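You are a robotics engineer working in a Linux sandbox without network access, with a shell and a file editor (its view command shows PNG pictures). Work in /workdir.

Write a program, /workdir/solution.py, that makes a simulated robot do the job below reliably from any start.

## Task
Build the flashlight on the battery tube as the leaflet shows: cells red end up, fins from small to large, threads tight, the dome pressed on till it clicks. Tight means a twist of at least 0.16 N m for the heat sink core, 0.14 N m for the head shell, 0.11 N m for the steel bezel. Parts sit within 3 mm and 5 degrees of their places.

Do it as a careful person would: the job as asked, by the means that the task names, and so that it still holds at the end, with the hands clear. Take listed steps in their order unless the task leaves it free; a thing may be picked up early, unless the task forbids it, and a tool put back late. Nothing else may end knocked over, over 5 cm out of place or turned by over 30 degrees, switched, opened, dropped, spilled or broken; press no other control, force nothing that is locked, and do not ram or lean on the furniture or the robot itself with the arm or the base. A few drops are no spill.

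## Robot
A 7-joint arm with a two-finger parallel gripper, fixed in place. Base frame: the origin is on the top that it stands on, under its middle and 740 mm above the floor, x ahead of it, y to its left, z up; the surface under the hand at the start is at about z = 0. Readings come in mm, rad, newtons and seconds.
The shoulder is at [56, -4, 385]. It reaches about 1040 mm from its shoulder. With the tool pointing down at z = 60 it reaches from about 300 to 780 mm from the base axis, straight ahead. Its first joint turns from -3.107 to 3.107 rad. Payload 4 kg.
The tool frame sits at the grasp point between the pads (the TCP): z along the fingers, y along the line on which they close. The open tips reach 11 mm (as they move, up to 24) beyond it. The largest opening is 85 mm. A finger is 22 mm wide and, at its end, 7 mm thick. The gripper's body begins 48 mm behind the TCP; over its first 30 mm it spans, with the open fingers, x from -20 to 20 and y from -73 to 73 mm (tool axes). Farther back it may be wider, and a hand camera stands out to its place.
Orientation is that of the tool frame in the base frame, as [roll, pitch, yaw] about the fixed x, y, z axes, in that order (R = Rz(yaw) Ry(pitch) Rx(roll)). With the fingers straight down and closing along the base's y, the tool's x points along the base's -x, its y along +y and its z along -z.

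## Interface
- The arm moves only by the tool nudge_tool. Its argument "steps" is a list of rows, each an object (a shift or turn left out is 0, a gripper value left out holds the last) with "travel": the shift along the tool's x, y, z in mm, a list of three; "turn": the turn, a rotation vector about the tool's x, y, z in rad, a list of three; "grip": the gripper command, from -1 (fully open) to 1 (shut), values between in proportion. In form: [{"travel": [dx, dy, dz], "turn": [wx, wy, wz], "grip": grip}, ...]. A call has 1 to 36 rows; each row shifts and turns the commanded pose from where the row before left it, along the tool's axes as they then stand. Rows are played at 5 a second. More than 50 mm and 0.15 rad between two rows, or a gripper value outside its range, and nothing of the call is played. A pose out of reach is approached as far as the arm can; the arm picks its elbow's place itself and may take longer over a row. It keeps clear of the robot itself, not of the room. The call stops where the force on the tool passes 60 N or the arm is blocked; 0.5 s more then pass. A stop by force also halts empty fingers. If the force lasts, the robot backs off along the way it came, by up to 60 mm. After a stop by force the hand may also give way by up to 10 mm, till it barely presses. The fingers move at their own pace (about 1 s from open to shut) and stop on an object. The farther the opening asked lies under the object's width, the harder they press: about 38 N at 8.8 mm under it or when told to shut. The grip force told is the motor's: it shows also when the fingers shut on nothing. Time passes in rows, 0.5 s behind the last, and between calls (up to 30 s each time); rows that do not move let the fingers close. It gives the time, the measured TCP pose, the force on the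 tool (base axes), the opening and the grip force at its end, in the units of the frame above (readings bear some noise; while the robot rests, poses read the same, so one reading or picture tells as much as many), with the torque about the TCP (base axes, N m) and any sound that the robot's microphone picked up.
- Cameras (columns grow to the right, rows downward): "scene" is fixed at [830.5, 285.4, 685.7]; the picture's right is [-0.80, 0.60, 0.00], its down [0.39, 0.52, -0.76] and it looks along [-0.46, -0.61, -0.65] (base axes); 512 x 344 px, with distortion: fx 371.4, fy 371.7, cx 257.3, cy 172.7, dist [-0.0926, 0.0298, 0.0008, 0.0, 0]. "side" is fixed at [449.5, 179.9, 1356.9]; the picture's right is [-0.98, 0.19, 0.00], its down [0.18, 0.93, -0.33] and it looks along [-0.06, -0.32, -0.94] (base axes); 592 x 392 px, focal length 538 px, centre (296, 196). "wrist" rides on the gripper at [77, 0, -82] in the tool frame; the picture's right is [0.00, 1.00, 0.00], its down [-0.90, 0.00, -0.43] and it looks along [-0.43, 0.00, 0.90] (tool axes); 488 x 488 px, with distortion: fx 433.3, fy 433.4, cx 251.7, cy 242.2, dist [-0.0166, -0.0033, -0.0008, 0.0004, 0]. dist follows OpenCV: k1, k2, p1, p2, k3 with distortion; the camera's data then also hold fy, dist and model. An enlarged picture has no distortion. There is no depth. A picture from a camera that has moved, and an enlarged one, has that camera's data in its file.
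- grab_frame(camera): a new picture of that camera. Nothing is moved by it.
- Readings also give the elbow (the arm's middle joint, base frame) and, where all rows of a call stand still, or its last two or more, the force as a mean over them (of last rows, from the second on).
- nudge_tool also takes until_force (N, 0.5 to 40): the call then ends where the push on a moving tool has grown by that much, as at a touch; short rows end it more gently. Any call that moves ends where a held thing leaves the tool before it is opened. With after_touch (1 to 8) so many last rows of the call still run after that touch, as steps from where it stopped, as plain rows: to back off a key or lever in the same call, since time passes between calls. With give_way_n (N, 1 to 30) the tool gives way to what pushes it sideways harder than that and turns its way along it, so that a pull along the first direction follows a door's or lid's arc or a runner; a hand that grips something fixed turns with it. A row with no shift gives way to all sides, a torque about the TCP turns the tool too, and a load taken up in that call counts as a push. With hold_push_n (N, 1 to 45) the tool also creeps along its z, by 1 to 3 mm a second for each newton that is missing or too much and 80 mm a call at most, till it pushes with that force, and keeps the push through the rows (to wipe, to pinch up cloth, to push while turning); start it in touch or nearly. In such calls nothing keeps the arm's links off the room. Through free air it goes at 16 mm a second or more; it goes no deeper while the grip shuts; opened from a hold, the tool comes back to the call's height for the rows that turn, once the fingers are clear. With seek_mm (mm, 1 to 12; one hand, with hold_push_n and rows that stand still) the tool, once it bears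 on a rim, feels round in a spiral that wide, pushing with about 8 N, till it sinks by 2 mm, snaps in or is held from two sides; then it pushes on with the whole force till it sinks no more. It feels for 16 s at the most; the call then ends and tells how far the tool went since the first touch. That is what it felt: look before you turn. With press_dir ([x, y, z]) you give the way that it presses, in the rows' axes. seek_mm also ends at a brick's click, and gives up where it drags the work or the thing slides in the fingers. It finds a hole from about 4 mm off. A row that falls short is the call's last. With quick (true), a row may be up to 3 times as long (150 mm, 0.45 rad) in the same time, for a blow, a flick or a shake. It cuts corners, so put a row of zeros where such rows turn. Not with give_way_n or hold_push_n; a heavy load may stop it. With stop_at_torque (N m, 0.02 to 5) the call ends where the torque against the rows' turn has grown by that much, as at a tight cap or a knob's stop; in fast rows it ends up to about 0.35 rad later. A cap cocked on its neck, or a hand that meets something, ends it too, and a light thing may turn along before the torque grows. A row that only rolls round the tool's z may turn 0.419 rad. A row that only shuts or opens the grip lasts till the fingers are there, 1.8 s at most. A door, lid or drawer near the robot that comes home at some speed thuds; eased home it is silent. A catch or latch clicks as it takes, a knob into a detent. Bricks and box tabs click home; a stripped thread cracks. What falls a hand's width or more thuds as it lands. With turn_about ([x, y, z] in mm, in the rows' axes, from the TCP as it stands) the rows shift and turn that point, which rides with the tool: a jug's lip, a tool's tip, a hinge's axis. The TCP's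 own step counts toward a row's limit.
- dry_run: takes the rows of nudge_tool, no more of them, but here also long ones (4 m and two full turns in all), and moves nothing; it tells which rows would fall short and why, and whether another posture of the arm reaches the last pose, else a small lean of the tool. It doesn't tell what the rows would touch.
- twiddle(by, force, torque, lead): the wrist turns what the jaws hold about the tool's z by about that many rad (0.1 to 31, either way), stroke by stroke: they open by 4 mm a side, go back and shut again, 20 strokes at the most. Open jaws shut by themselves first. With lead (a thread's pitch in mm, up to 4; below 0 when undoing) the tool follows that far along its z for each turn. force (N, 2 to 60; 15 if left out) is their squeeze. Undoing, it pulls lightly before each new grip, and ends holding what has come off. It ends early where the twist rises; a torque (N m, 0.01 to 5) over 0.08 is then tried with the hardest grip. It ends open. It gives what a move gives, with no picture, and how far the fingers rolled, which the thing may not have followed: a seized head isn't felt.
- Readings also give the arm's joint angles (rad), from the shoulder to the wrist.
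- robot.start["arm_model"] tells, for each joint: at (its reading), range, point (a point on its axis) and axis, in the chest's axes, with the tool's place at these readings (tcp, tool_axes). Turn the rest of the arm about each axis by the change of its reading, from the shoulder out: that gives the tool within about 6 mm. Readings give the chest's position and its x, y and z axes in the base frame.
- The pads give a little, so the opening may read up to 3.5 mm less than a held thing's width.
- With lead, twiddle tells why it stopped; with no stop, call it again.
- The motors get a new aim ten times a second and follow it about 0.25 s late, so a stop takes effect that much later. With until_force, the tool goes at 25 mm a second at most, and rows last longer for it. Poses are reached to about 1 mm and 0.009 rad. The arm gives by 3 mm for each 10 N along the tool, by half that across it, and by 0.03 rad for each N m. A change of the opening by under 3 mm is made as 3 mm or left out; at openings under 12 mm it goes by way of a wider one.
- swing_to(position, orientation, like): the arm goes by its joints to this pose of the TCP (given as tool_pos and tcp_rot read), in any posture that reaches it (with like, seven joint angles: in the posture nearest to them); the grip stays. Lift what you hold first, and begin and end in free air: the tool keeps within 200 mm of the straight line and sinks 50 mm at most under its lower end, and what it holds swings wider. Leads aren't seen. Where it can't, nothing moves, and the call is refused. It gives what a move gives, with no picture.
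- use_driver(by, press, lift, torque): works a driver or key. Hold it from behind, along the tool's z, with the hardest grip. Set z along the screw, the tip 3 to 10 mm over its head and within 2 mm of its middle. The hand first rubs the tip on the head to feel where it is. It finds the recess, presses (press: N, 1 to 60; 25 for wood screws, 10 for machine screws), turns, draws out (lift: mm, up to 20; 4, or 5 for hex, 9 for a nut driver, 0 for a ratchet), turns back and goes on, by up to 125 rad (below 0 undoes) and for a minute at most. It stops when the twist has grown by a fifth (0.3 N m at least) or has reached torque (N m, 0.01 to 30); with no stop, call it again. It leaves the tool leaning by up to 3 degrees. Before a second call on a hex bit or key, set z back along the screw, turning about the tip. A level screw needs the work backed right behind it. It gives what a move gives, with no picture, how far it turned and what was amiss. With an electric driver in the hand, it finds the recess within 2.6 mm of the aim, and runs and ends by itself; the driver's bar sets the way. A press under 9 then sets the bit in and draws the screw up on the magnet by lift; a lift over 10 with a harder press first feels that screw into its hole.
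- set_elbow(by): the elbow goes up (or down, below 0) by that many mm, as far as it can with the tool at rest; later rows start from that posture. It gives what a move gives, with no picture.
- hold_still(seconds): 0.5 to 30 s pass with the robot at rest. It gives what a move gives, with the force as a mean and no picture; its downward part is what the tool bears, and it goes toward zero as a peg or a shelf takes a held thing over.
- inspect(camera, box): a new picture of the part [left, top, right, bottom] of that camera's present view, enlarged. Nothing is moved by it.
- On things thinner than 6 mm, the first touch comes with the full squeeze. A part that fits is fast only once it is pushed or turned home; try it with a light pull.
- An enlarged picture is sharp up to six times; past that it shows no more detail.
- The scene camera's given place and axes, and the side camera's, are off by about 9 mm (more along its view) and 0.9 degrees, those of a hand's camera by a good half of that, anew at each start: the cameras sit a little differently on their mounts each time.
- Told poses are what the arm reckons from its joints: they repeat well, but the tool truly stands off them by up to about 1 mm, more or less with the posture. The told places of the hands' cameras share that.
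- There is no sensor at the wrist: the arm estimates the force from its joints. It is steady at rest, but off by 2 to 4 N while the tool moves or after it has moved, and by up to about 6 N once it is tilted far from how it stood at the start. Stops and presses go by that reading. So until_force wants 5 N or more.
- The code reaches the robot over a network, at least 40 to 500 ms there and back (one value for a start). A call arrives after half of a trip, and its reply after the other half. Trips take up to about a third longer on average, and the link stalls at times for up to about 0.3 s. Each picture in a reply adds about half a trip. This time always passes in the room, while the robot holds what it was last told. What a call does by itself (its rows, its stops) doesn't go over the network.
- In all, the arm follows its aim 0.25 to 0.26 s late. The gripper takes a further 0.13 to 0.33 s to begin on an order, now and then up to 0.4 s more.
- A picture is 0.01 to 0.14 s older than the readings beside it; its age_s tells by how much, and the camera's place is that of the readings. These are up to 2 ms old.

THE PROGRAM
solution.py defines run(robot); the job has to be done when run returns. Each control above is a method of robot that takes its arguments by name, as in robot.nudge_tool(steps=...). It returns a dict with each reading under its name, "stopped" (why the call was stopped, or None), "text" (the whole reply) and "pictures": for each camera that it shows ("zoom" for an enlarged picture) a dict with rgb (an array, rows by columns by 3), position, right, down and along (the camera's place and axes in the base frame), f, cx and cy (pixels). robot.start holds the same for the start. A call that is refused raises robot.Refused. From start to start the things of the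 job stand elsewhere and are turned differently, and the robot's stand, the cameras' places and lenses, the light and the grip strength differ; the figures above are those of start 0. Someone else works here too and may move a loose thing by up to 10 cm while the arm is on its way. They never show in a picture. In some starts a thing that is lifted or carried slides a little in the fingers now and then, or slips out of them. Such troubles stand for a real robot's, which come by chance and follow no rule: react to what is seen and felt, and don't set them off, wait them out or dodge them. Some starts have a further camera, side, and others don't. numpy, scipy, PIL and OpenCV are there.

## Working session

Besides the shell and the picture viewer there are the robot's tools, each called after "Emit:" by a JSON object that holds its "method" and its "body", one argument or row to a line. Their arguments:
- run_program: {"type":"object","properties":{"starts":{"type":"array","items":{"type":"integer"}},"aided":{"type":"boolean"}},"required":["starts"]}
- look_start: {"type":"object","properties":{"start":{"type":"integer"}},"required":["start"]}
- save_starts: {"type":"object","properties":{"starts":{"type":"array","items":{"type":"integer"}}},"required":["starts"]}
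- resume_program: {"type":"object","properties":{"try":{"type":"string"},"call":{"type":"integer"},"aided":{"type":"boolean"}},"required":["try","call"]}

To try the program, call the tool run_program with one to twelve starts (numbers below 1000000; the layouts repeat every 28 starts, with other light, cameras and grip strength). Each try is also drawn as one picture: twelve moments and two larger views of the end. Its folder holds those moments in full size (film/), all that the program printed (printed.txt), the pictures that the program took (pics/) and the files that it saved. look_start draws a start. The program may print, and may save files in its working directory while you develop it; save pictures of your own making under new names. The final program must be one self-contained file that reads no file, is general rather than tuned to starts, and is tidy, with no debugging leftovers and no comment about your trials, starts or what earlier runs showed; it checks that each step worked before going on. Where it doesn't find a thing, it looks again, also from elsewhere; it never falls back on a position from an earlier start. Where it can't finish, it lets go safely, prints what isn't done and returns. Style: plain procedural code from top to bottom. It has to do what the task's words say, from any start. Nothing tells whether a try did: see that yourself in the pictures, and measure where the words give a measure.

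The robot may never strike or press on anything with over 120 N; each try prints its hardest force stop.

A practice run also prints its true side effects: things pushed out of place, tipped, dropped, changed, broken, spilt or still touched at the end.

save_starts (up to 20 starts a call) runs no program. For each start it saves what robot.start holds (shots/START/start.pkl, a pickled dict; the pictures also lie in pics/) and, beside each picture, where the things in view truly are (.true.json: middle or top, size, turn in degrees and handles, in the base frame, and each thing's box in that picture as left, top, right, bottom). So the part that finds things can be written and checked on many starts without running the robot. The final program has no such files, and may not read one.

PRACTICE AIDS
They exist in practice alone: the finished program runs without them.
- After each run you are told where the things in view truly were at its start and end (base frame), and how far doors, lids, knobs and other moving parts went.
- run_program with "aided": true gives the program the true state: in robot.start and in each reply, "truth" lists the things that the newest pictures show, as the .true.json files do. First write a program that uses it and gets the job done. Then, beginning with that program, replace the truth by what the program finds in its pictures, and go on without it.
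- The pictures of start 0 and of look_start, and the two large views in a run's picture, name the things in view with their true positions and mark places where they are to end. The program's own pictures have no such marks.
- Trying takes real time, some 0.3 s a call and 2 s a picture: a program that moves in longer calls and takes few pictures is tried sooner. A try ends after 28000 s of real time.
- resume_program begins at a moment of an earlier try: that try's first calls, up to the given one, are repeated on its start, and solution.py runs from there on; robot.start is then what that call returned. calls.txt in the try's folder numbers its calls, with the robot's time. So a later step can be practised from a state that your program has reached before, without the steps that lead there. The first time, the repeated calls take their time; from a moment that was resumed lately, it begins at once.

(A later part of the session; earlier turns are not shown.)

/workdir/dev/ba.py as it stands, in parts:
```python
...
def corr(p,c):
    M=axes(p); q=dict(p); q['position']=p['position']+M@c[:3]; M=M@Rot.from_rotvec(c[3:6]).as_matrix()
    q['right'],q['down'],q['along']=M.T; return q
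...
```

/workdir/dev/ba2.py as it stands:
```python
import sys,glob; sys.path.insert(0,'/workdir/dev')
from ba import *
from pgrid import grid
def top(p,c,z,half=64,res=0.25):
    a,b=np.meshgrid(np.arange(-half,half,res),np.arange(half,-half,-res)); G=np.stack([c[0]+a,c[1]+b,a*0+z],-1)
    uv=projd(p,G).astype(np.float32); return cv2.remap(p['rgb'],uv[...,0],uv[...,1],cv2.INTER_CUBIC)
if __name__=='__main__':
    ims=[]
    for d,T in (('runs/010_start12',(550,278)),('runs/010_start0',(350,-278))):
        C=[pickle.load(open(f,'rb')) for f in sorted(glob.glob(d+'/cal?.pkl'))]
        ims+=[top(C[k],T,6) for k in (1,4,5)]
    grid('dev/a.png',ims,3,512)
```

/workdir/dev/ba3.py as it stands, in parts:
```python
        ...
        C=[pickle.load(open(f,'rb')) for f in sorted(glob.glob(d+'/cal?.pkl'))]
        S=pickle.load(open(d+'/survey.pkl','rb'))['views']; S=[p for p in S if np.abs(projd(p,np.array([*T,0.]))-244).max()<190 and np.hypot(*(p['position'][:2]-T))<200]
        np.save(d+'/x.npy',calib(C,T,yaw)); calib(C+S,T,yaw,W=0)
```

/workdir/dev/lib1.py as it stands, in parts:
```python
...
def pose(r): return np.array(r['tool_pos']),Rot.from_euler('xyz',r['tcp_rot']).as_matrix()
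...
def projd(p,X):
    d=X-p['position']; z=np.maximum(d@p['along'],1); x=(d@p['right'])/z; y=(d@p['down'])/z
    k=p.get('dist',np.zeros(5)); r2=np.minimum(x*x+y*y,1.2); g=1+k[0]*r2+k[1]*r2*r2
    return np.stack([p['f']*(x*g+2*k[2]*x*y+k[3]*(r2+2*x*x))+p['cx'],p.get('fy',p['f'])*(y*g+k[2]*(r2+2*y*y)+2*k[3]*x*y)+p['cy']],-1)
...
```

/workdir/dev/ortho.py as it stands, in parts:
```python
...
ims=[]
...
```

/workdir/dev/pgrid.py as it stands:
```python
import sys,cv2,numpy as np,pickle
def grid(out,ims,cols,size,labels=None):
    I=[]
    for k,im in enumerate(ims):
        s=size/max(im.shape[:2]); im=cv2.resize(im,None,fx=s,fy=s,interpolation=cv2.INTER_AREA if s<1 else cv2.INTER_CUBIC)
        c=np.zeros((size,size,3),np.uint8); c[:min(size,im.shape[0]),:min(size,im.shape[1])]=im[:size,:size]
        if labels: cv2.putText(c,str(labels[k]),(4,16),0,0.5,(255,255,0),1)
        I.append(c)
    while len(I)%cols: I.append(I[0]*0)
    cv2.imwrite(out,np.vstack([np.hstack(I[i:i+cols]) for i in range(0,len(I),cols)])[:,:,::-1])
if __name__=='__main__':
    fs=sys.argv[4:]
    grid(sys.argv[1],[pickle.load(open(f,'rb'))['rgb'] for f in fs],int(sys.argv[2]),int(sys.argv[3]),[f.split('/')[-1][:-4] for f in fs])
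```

View /workdir/dev/a.png

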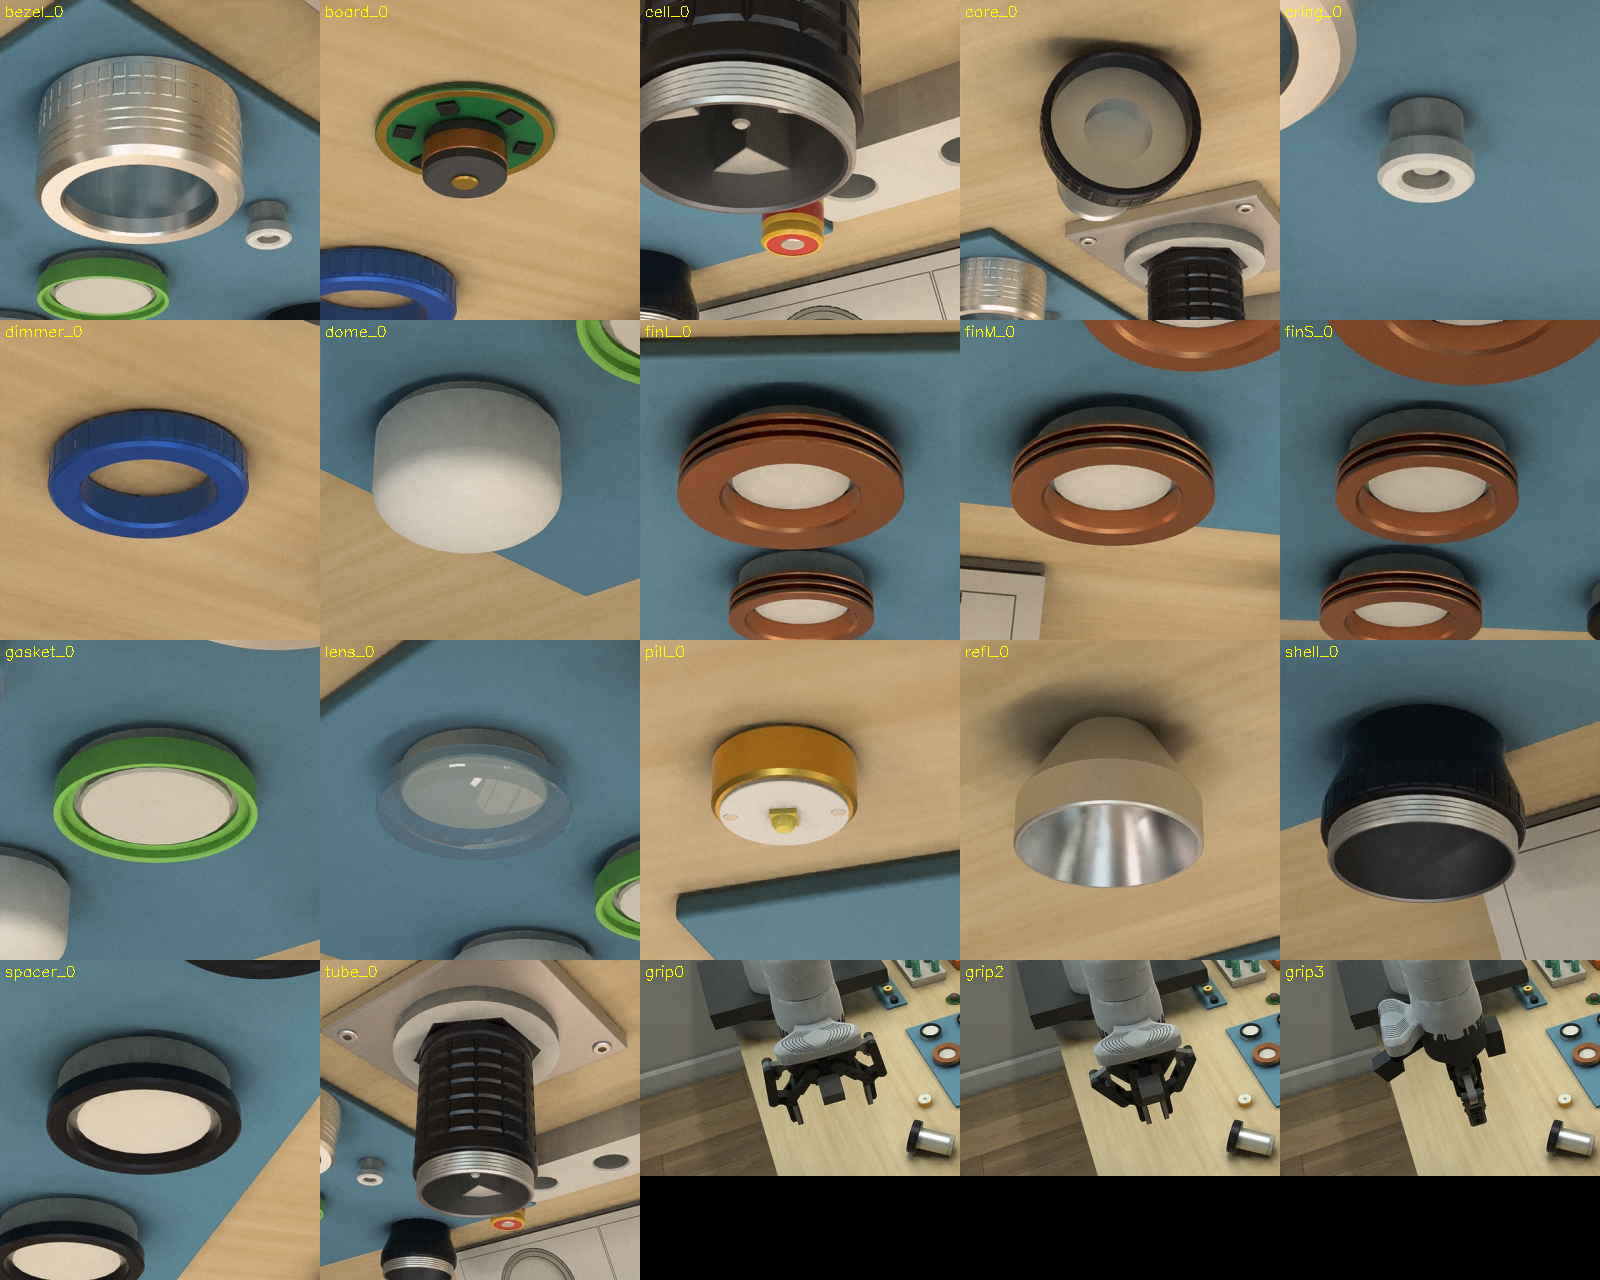

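```bash
cd /workdir; cat > dev/prof.py <<'E'
import sys,glob; sys.path.insert(0,'/workdir/dev')
from ba2 import *
from scipy.optimize import minimize
D='runs/011_start12/'
HE=np.array([2.81,1.33,-11.7,*np.radians([-0.055,-0.019,-0.073])])
def load(n): return [corr(pickle.load(open(f,'rb')),HE) for f in sorted(glob.glob(D+n+'_?.pkl'))]
def grads(p,s=1.0):
    im=cv2.GaussianBlur(np.sqrt(p['rgb'].astype(np.float32)+4),(0,0),s)
    return cv2.Sobel(im,-1,1,0)/8,cv2.Sobel(im,-1,0,1)/8
def energy(p,G,c,rs,hs,cap=0.4):
    a=np.linspace(0,2*np.pi,60,endpoint=False); r,h=np.meshgrid(rs,hs); r=r.reshape(-1,1);h=h.reshape(-1,1)
    X=np.stack([c[0]+r*np.cos(a),c[1]+r*np.sin(a),h+0*a],-1); T=np.stack([-np.sin(a),np.cos(a),0*a],-1)
    u=projd(p,X); t=projd(p,X+T*0.1)-u; t/=np.linalg.norm(t,axis=-1,keepdims=True); u=u.astype(np.float32)
    E=[]
    for k in range(0,len(u),30000):
        uu=u[k:k+30000];tt=t[k:k+30000]
        gx,gy=[cv2.remap(g,uu[...,0],uu[...,1],cv2.INTER_LINEAR) for g in G]
        n=np.linalg.norm(gx*tt[...,1:]-gy*tt[...,:1],axis=-1); al=np.linalg.norm(gx*tt[...,:1]+gy*tt[...,1:],axis=-1)
        E.append(np.tanh(np.maximum(n-3*al,0)/cap).mean(1))
    return np.concatenate(E).reshape(len(hs),len(rs))
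PARTS=dict(tube=(550,272.7,40,100),refl=(612,67,26,36),pill=(421,168,15,16),finL=(335,251,31,25),finS=(335,333,26,25),finM=(335,415,28,25),spacer=(251,333,24,22),board=(155,346,22,16),dimmer=(137,435,28,12),
 cell=(588,348,11,68),bezel=(664,257,33,45),lens=(765,251,26,27),gasket=(765,333,28,22),cring=(681,333,10,22),shell=(732,436,32,50),dome=(838,342,27,42))
if __name__=='__main__':
    out={}; ims=[]
    for n,(x,y,R,Hh) in PARTS.items():
        V=load(n); p=V[-1]; G=grads(p,2); hs=np.array([Hh*0.8]); rs=np.arange(2,R,0.3)
        best=max(((np.sort(energy(p,G,(x+a,y+b),rs,hs).ravel())[-6:].sum(),x+a,y+b) for a in np.arange(-8,8.1,0.7) for b in np.arange(-8,8.1,0.7)))
        Gs=[grads(p,1.5) for p in V]; rs=np.arange(2,R,0.4); hs=np.arange(max(0,Hh-22),Hh,0.5)
        f=lambda c:-np.sort(np.mean([energy(p,G,c,rs,hs) for p,G in zip(V,Gs)],0).ravel())[-10:].sum()
        c=minimize(f,best[1:],method='Nelder-Mead',options=dict(initial_simplex=np.array(best[1:])+[[0,0],[1,0],[0,1]],xatol=0.05,fatol=0.01)).x
        out[n]=c; print(n,c,len(V),flush=True)
    pickle.dump(out,open('dev/centres.pkl','wb'))
E
time python3 dev/prof.py
```

```text
tube [549.867 272.322] 4
refl [612.296  66.101] 4
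pill [421.454 167.507] 4
finL [335.02  250.868] 4
finS [335.024 332.545] 4
finM [334.739 414.597] 4
spacer [250.806 332.48 ] 4
board [155.014 346.012] 4
dimmer [136.337 434.697] 4
cell [588.046 347.522] 4
bezel [668.997 257.633] 4
lens [764.993 250.752] 4
gasket [764.72  332.526] 3
cring [680.855 332.588] 4
shell [736.65  438.377] 3
dome [842.801 343.426] 3
real	0m36.331s
user	0m37.236s
sys	0m0.819s
```

```bash
cd /workdir; cat > dev/prof2.py <<'E'
from prof import *
from scipy.ndimage import maximum_filter
C=pickle.load(open('dev/centres.pkl','rb')); ims=[]
for n,(x,y,R,Hh) in PARTS.items():
    V=load(n); rs=np.arange(1,R,0.1); hs=np.arange(max(-1,Hh-50) if n!='cell' else 55,Hh,0.15)
    E=np.array([energy(p,grads(p,1.0),C[n],rs,hs,0.6) for p in V]); M=np.exp(np.log(E+0.03).mean(0))
    pk=(M==maximum_filter(M,(13,7)))&(M>0.2); L=sorted([(round(M[i,j],2),round(rs[j],1),round(hs[i],1)) for i,j in zip(*np.nonzero(pk))],reverse=True)[:12]
    print(n,' '.join(f'({r:.1f},{h:.1f}):{m:.2f}' for m,r,h in L))
    p=V[0]; d=C[n]-p['position'][:2]; d/=np.linalg.norm(d); s=np.array([d[1],-d[0]])
    half=max(R,Hh/2+8); res=2*half/400; a,b=np.meshgrid(np.arange(400)*res-half,Hh/2+half-np.arange(400)*res)
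    uv=projd(p,np.stack([C[n][0]+a*s[0],C[n][1]+a*s[1],b],-1)).astype(np.float32); im=cv2.remap(p['rgb'],uv[...,0],uv[...,1],cv2.INTER_CUBIC)
    im=(255*(im/255)**0.7).astype(np.uint8)
    for h in range(0,int(Hh)+1,5 if Hh<60 else 10):
        yy=int(round((Hh/2+half-h)/res)); cv2.line(im,(200,yy),(399,yy),(255,0,255),1); cv2.putText(im,str(h),(180,yy+4),0,0.4,(255,0,0),1)
    for r in range(0,int(R)+1,5):
        xx=int(round((r+half)/res)); cv2.line(im,(xx,385),(xx,399),(255,0,0),1); im[::4,min(xx,399)]=(255,0,255)
    ims.append(im)
grid('dev/a.png',ims,4,400,list(PARTS))
E
python3 dev/prof2.py
```

```text
tube (22.1,86.0):0.83 (21.7,84.9):0.81 (1.7,76.5):0.72 (23.2,85.7):0.61 (25.2,78.8):0.56 (23.3,77.1):0.53 (25.4,77.3):0.52 (24.7,81.3):0.45 (25.1,83.1):0.44 (24.2,75.6):0.41 (25.6,69.9):0.35 (25.4,62.3):0.33
refl (23.5,32.8):0.72 (22.6,32.8):0.67 (23.9,20.6):0.37 (9.0,0.5):0.25 (8.6,5.6):0.21
pill (11.6,11.5):0.77 (12.9,9.5):0.55 (12.4,9.0):0.42 (12.7,1.0):0.39 (12.8,12.2):0.37 (1.6,14.5):0.31 (2.4,13.3):0.23 (2.2,11.3):0.21
finL (28.9,22.0):0.80 (15.1,16.8):0.62 (18.4,22.4):0.54 (29.3,19.3):0.51 (17.5,21.4):0.51 (29.4,17.9):0.49 (29.5,16.6):0.47 (18.1,13.8):0.33 (17.5,15.4):0.33 (14.9,19.7):0.30 (15.4,19.3):0.29 (19.0,8.9):0.24
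finS (23.4,22.3):0.91 (15.1,17.2):0.82 (18.4,22.7):0.66 (17.5,21.7):0.65 (23.8,19.7):0.53 (23.8,18.2):0.50 (23.7,16.7):0.46 (17.9,15.0):0.45 (15.1,20.2):0.34 (20.4,7.0):0.33 (19.8,13.1):0.32 (19.7,12.1):0.31
finM (26.2,22.4):0.87 (15.1,17.3):0.77 (18.4,22.7):0.66 (26.6,17.2):0.52 (26.5,18.5):0.52 (17.5,21.8):0.52 (17.4,15.7):0.39 (17.4,23.5):0.37 (18.2,14.3):0.34 (18.5,13.1):0.33 (18.3,10.7):0.32 (15.0,20.5):0.31
spacer (15.2,17.3):0.82 (22.0,19.0):0.73 (17.5,19.0):0.65 (21.3,19.7):0.57 (18.1,19.7):0.49 (17.4,15.5):0.47 (21.9,15.2):0.42 (18.0,21.4):0.41 (17.4,21.5):0.40 (18.6,13.0):0.35 (21.8,21.7):0.33 (15.0,20.2):0.32
board (18.0,2.8):0.92 (20.2,2.8):0.89 (20.7,2.5):0.81 (3.0,14.3):0.81 (9.5,13.0):0.60 (9.8,10.4):0.47 (8.7,13.8):0.45 (18.4,-0.8):0.39 (9.6,2.6):0.31 (9.6,5.8):0.29 (19.9,7.7):0.26 (16.7,0.4):0.23
dimmer (17.5,9.7):0.80 (24.7,10.7):0.72 (25.8,9.8):0.70 (18.4,10.7):0.68 (25.9,0.5):0.39 (17.7,1.3):0.37 (18.4,0.1):0.36 (26.3,4.7):0.26 (16.3,2.2):0.25 (15.3,3.1):0.25 (25.1,7.1):0.23 (18.7,7.0):0.23
cell (7.6,65.6):0.92 (3.5,65.3):0.87 (9.2,64.7):0.76 (9.3,59.5):0.39 (7.5,61.0):0.26 (10.4,62.5):0.25 (3.9,58.9):0.24 (8.3,61.1):0.23 (7.4,58.7):0.21
bezel (21.3,35.8):0.83 (22.3,36.7):0.78 (27.5,36.7):0.73 (29.5,34.6):0.67 (21.4,31.0):0.48 (29.5,7.1):0.33 (28.5,4.9):0.32 (22.1,39.1):0.31 (29.8,31.6):0.30 (29.8,29.8):0.30 (29.8,26.8):0.29 (27.2,39.5):0.29
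lens (17.8,14.2):0.47 (23.7,20.2):0.24 (23.3,20.6):0.24 (17.8,20.3):0.23 (18.0,7.1):0.22 (23.7,15.0):0.20
gasket (26.2,19.3):0.87 (19.1,17.3):0.74 (21.4,16.1):0.63 (24.4,18.8):0.59 (20.0,16.6):0.52 (24.4,20.6):0.46 (24.7,16.0):0.44 (27.0,13.0):0.43 (23.5,19.4):0.41 (23.5,17.0):0.39 (26.3,9.5):0.35 (26.7,7.7):0.34
cring (8.0,19.0):0.70 (3.9,18.8):0.67 (2.2,17.2):0.59 (7.2,19.6):0.45 (4.8,19.6):0.39 (2.9,16.6):0.36 (8.1,15.4):0.28 (3.9,16.3):0.26 (3.1,19.4):0.24 (2.5,22.0):0.23 (6.0,6.4):0.22 (4.9,16.8):0.21
shell (24.6,44.1):0.86 (26.6,42.9):0.62 (26.0,44.8):0.59 (26.5,37.5):0.58 (27.6,42.6):0.53 (27.9,39.9):0.47 (28.7,35.1):0.43 (28.6,37.2):0.43 (28.6,36.2):0.43 (27.9,35.8):0.39 (26.9,36.0):0.35 (27.0,34.6):0.34
dome (23.6,30.7):0.48 (24.1,12.1):0.43 (24.3,8.0):0.26 (23.5,33.1):0.26 (22.1,32.8):0.22
```

View /workdir/dev/a.png

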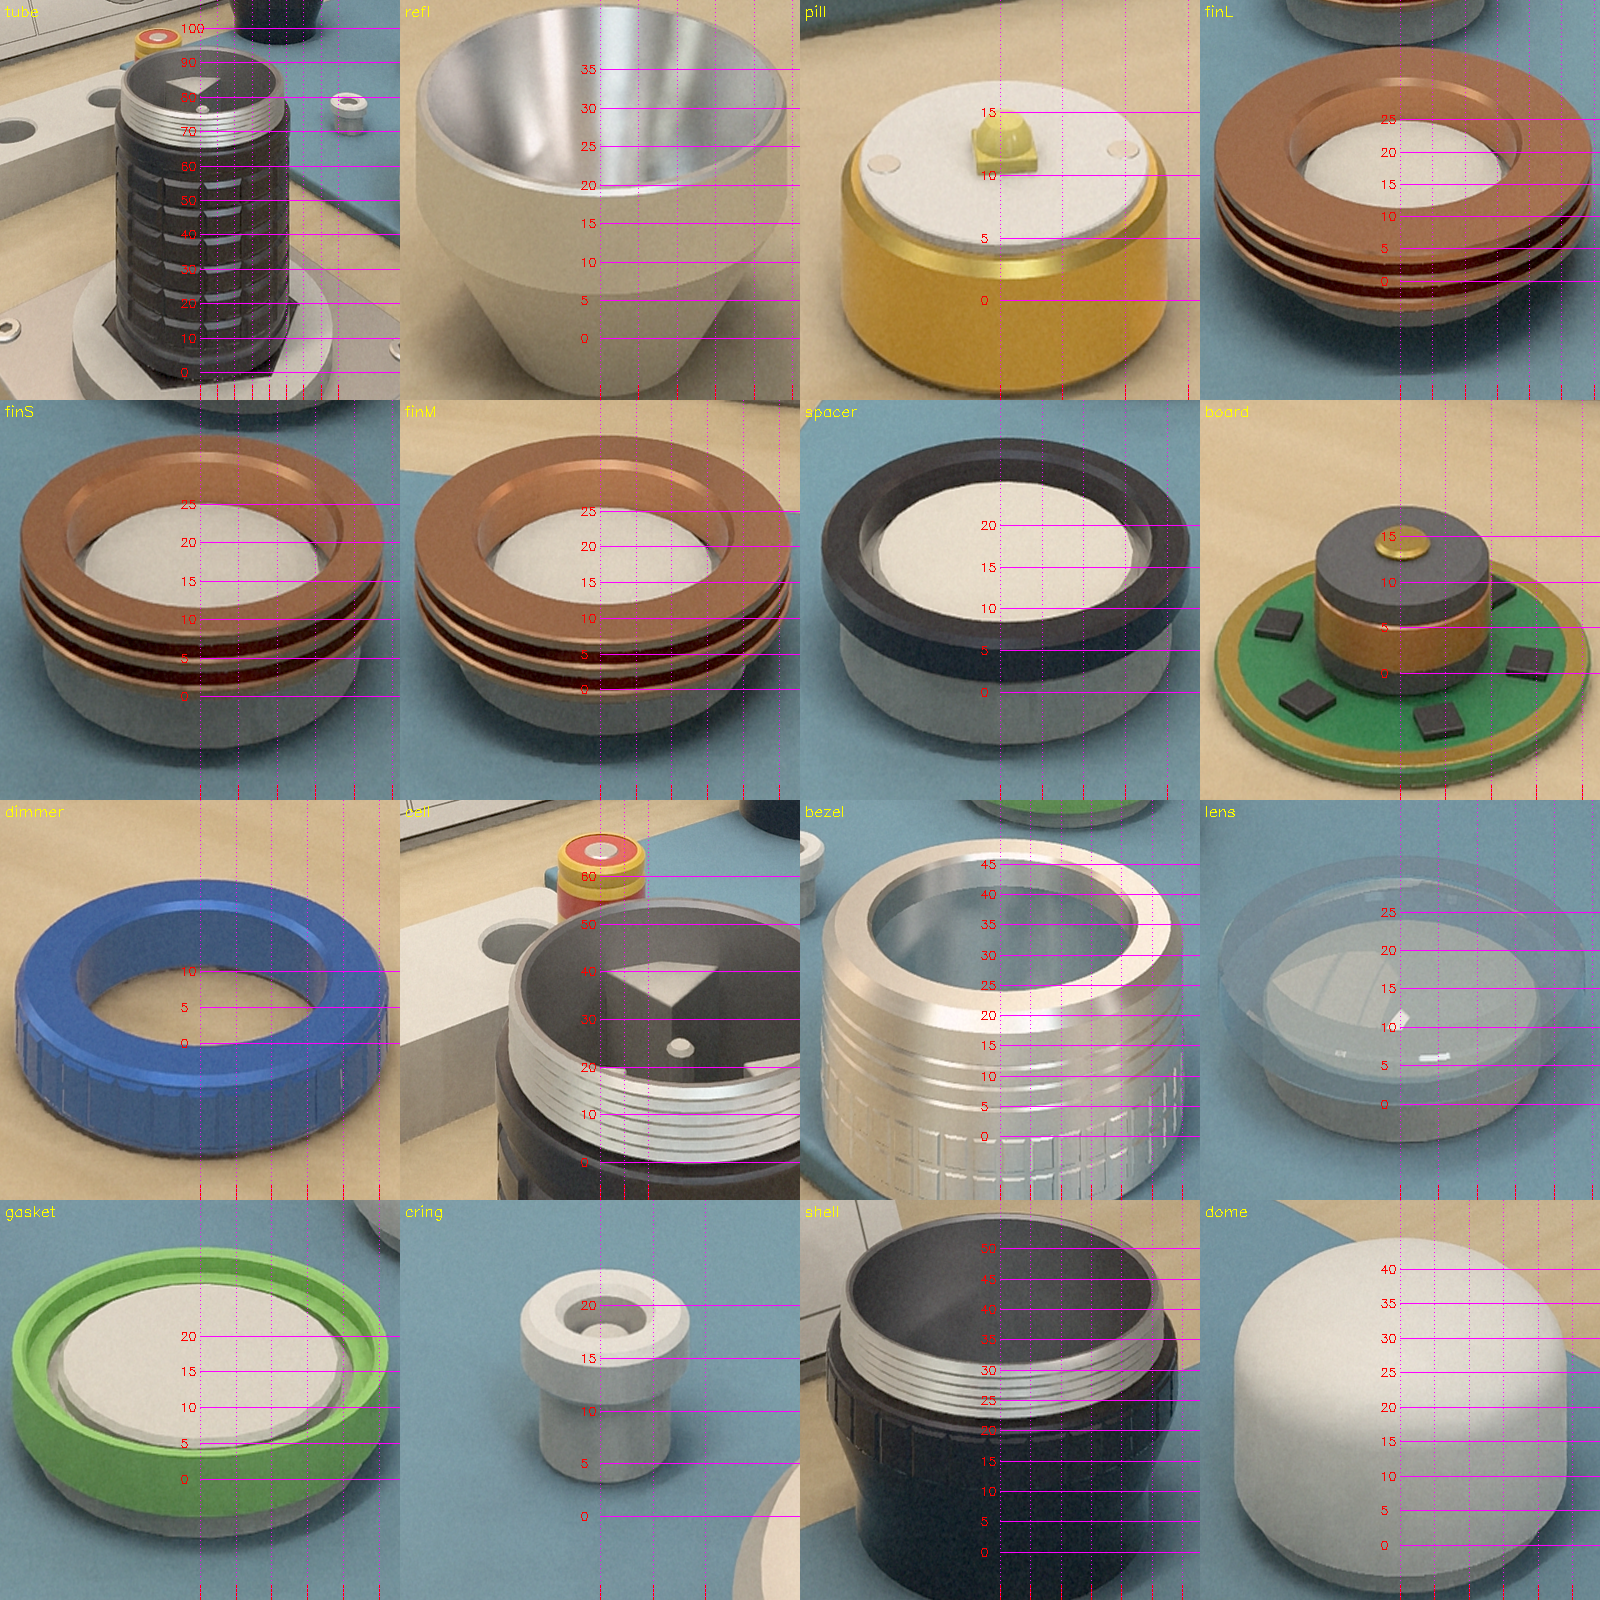

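```bash
cd /workdir
python3 - <<'E'
import sys; sys.path.insert(0,'/workdir/dev')
from ba import *
from pgrid import grid
ims=[]
for s in range(0,28,2):
    st=pickle.load(open(f'/workdir/shots/{s}/start.pkl','rb')); P,R=pose(st); p=st['pictures']['wrist']
    print(s,R.T@(p['position']-P),R.T@p['along'],R.T@p['right'],p['f'],p['cx'],p['cy'],p['dist'][:2])
for s in (1,2,3,5,8,11,13,15,19,22,24,27): ims.append(pickle.load(open(f'/workdir/shots/{s}/start.pkl','rb'))['pictures']['wrist']['rgb'])
grid('/workdir/dev/a.png',ims,4,380)
E
```

```text
0 [ 76.501  -0.845 -81.6  ] [-0.43  -0.002  0.903] [-0.002  1.     0.001] 433.3 251.7 242.2 [-0.017 -0.003]
2 [ 77.035  -0.993 -81.556] [-0.431 -0.002  0.902] [-0.002  1.     0.002] 433.3 251.7 242.2 [-0.017 -0.003]
4 [ 78.3    -0.224 -81.8  ] [-0.43  -0.     0.903] [-0.001  1.    -0.   ] 433.3 251.7 242.2 [-0.017 -0.003]
6 [ 77.9     0.135 -81.9  ] [-0.43   0.     0.903] [0. 1. 0.] 433.3 251.7 242.2 [-0.017 -0.003]
8 [ 78.254  -0.388 -81.835] [-0.431  0.002  0.902] [ 0.001  1.    -0.001] 433.3 251.7 242.2 [-0.017 -0.003]
10 [ 77.702  -0.943 -81.9  ] [-0.43  -0.001  0.903] [0.001 1.    0.001] 433.3 251.7 242.2 [-0.017 -0.003]
12 [ 76.999  -1.301 -81.602] [-0.43   0.     0.903] [ 0.  1. -0.] 433.3 251.7 242.2 [-0.017 -0.003]
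14 [ 78.     -0.087 -81.5  ] [-0.431 -0.001  0.902] [-0.     1.     0.001] 433.3 251.7 242.2 [-0.017 -0.003]
16 [ 77.8    -0.421 -81.8  ] [-0.431 -0.001  0.902] [-0.     1.     0.001] 433.3 251.7 242.2 [-0.017 -0.003]
18 [ 75.737  -0.103 -81.552] [-0.429  0.001  0.903] [ 0.001  1.    -0.   ] 433.3 251.7 242.2 [-0.017 -0.003]
20 [ 77.5    -0.998 -81.599] [-0.429 -0.001  0.903] [-0.002  1.     0.   ] 433.3 251.7 242.2 [-0.017 -0.003]
22 [ 76.3    -0.388 -81.6  ] [-0.43   0.     0.903] [-0.001  1.    -0.   ] 433.3 251.7 242.2 [-0.017 -0.003]
24 [ 77.738  -0.228 -81.556] [-0.43  -0.001  0.903] [-0.001  1.     0.   ] 433.3 251.7 242.2 [-0.017 -0.003]
26 [ 76.2     0.902 -81.7  ] [-0.429  0.     0.903] [0.002 1.    0.001] 433.3 251.7 242.2 [-0.017 -0.003]
```

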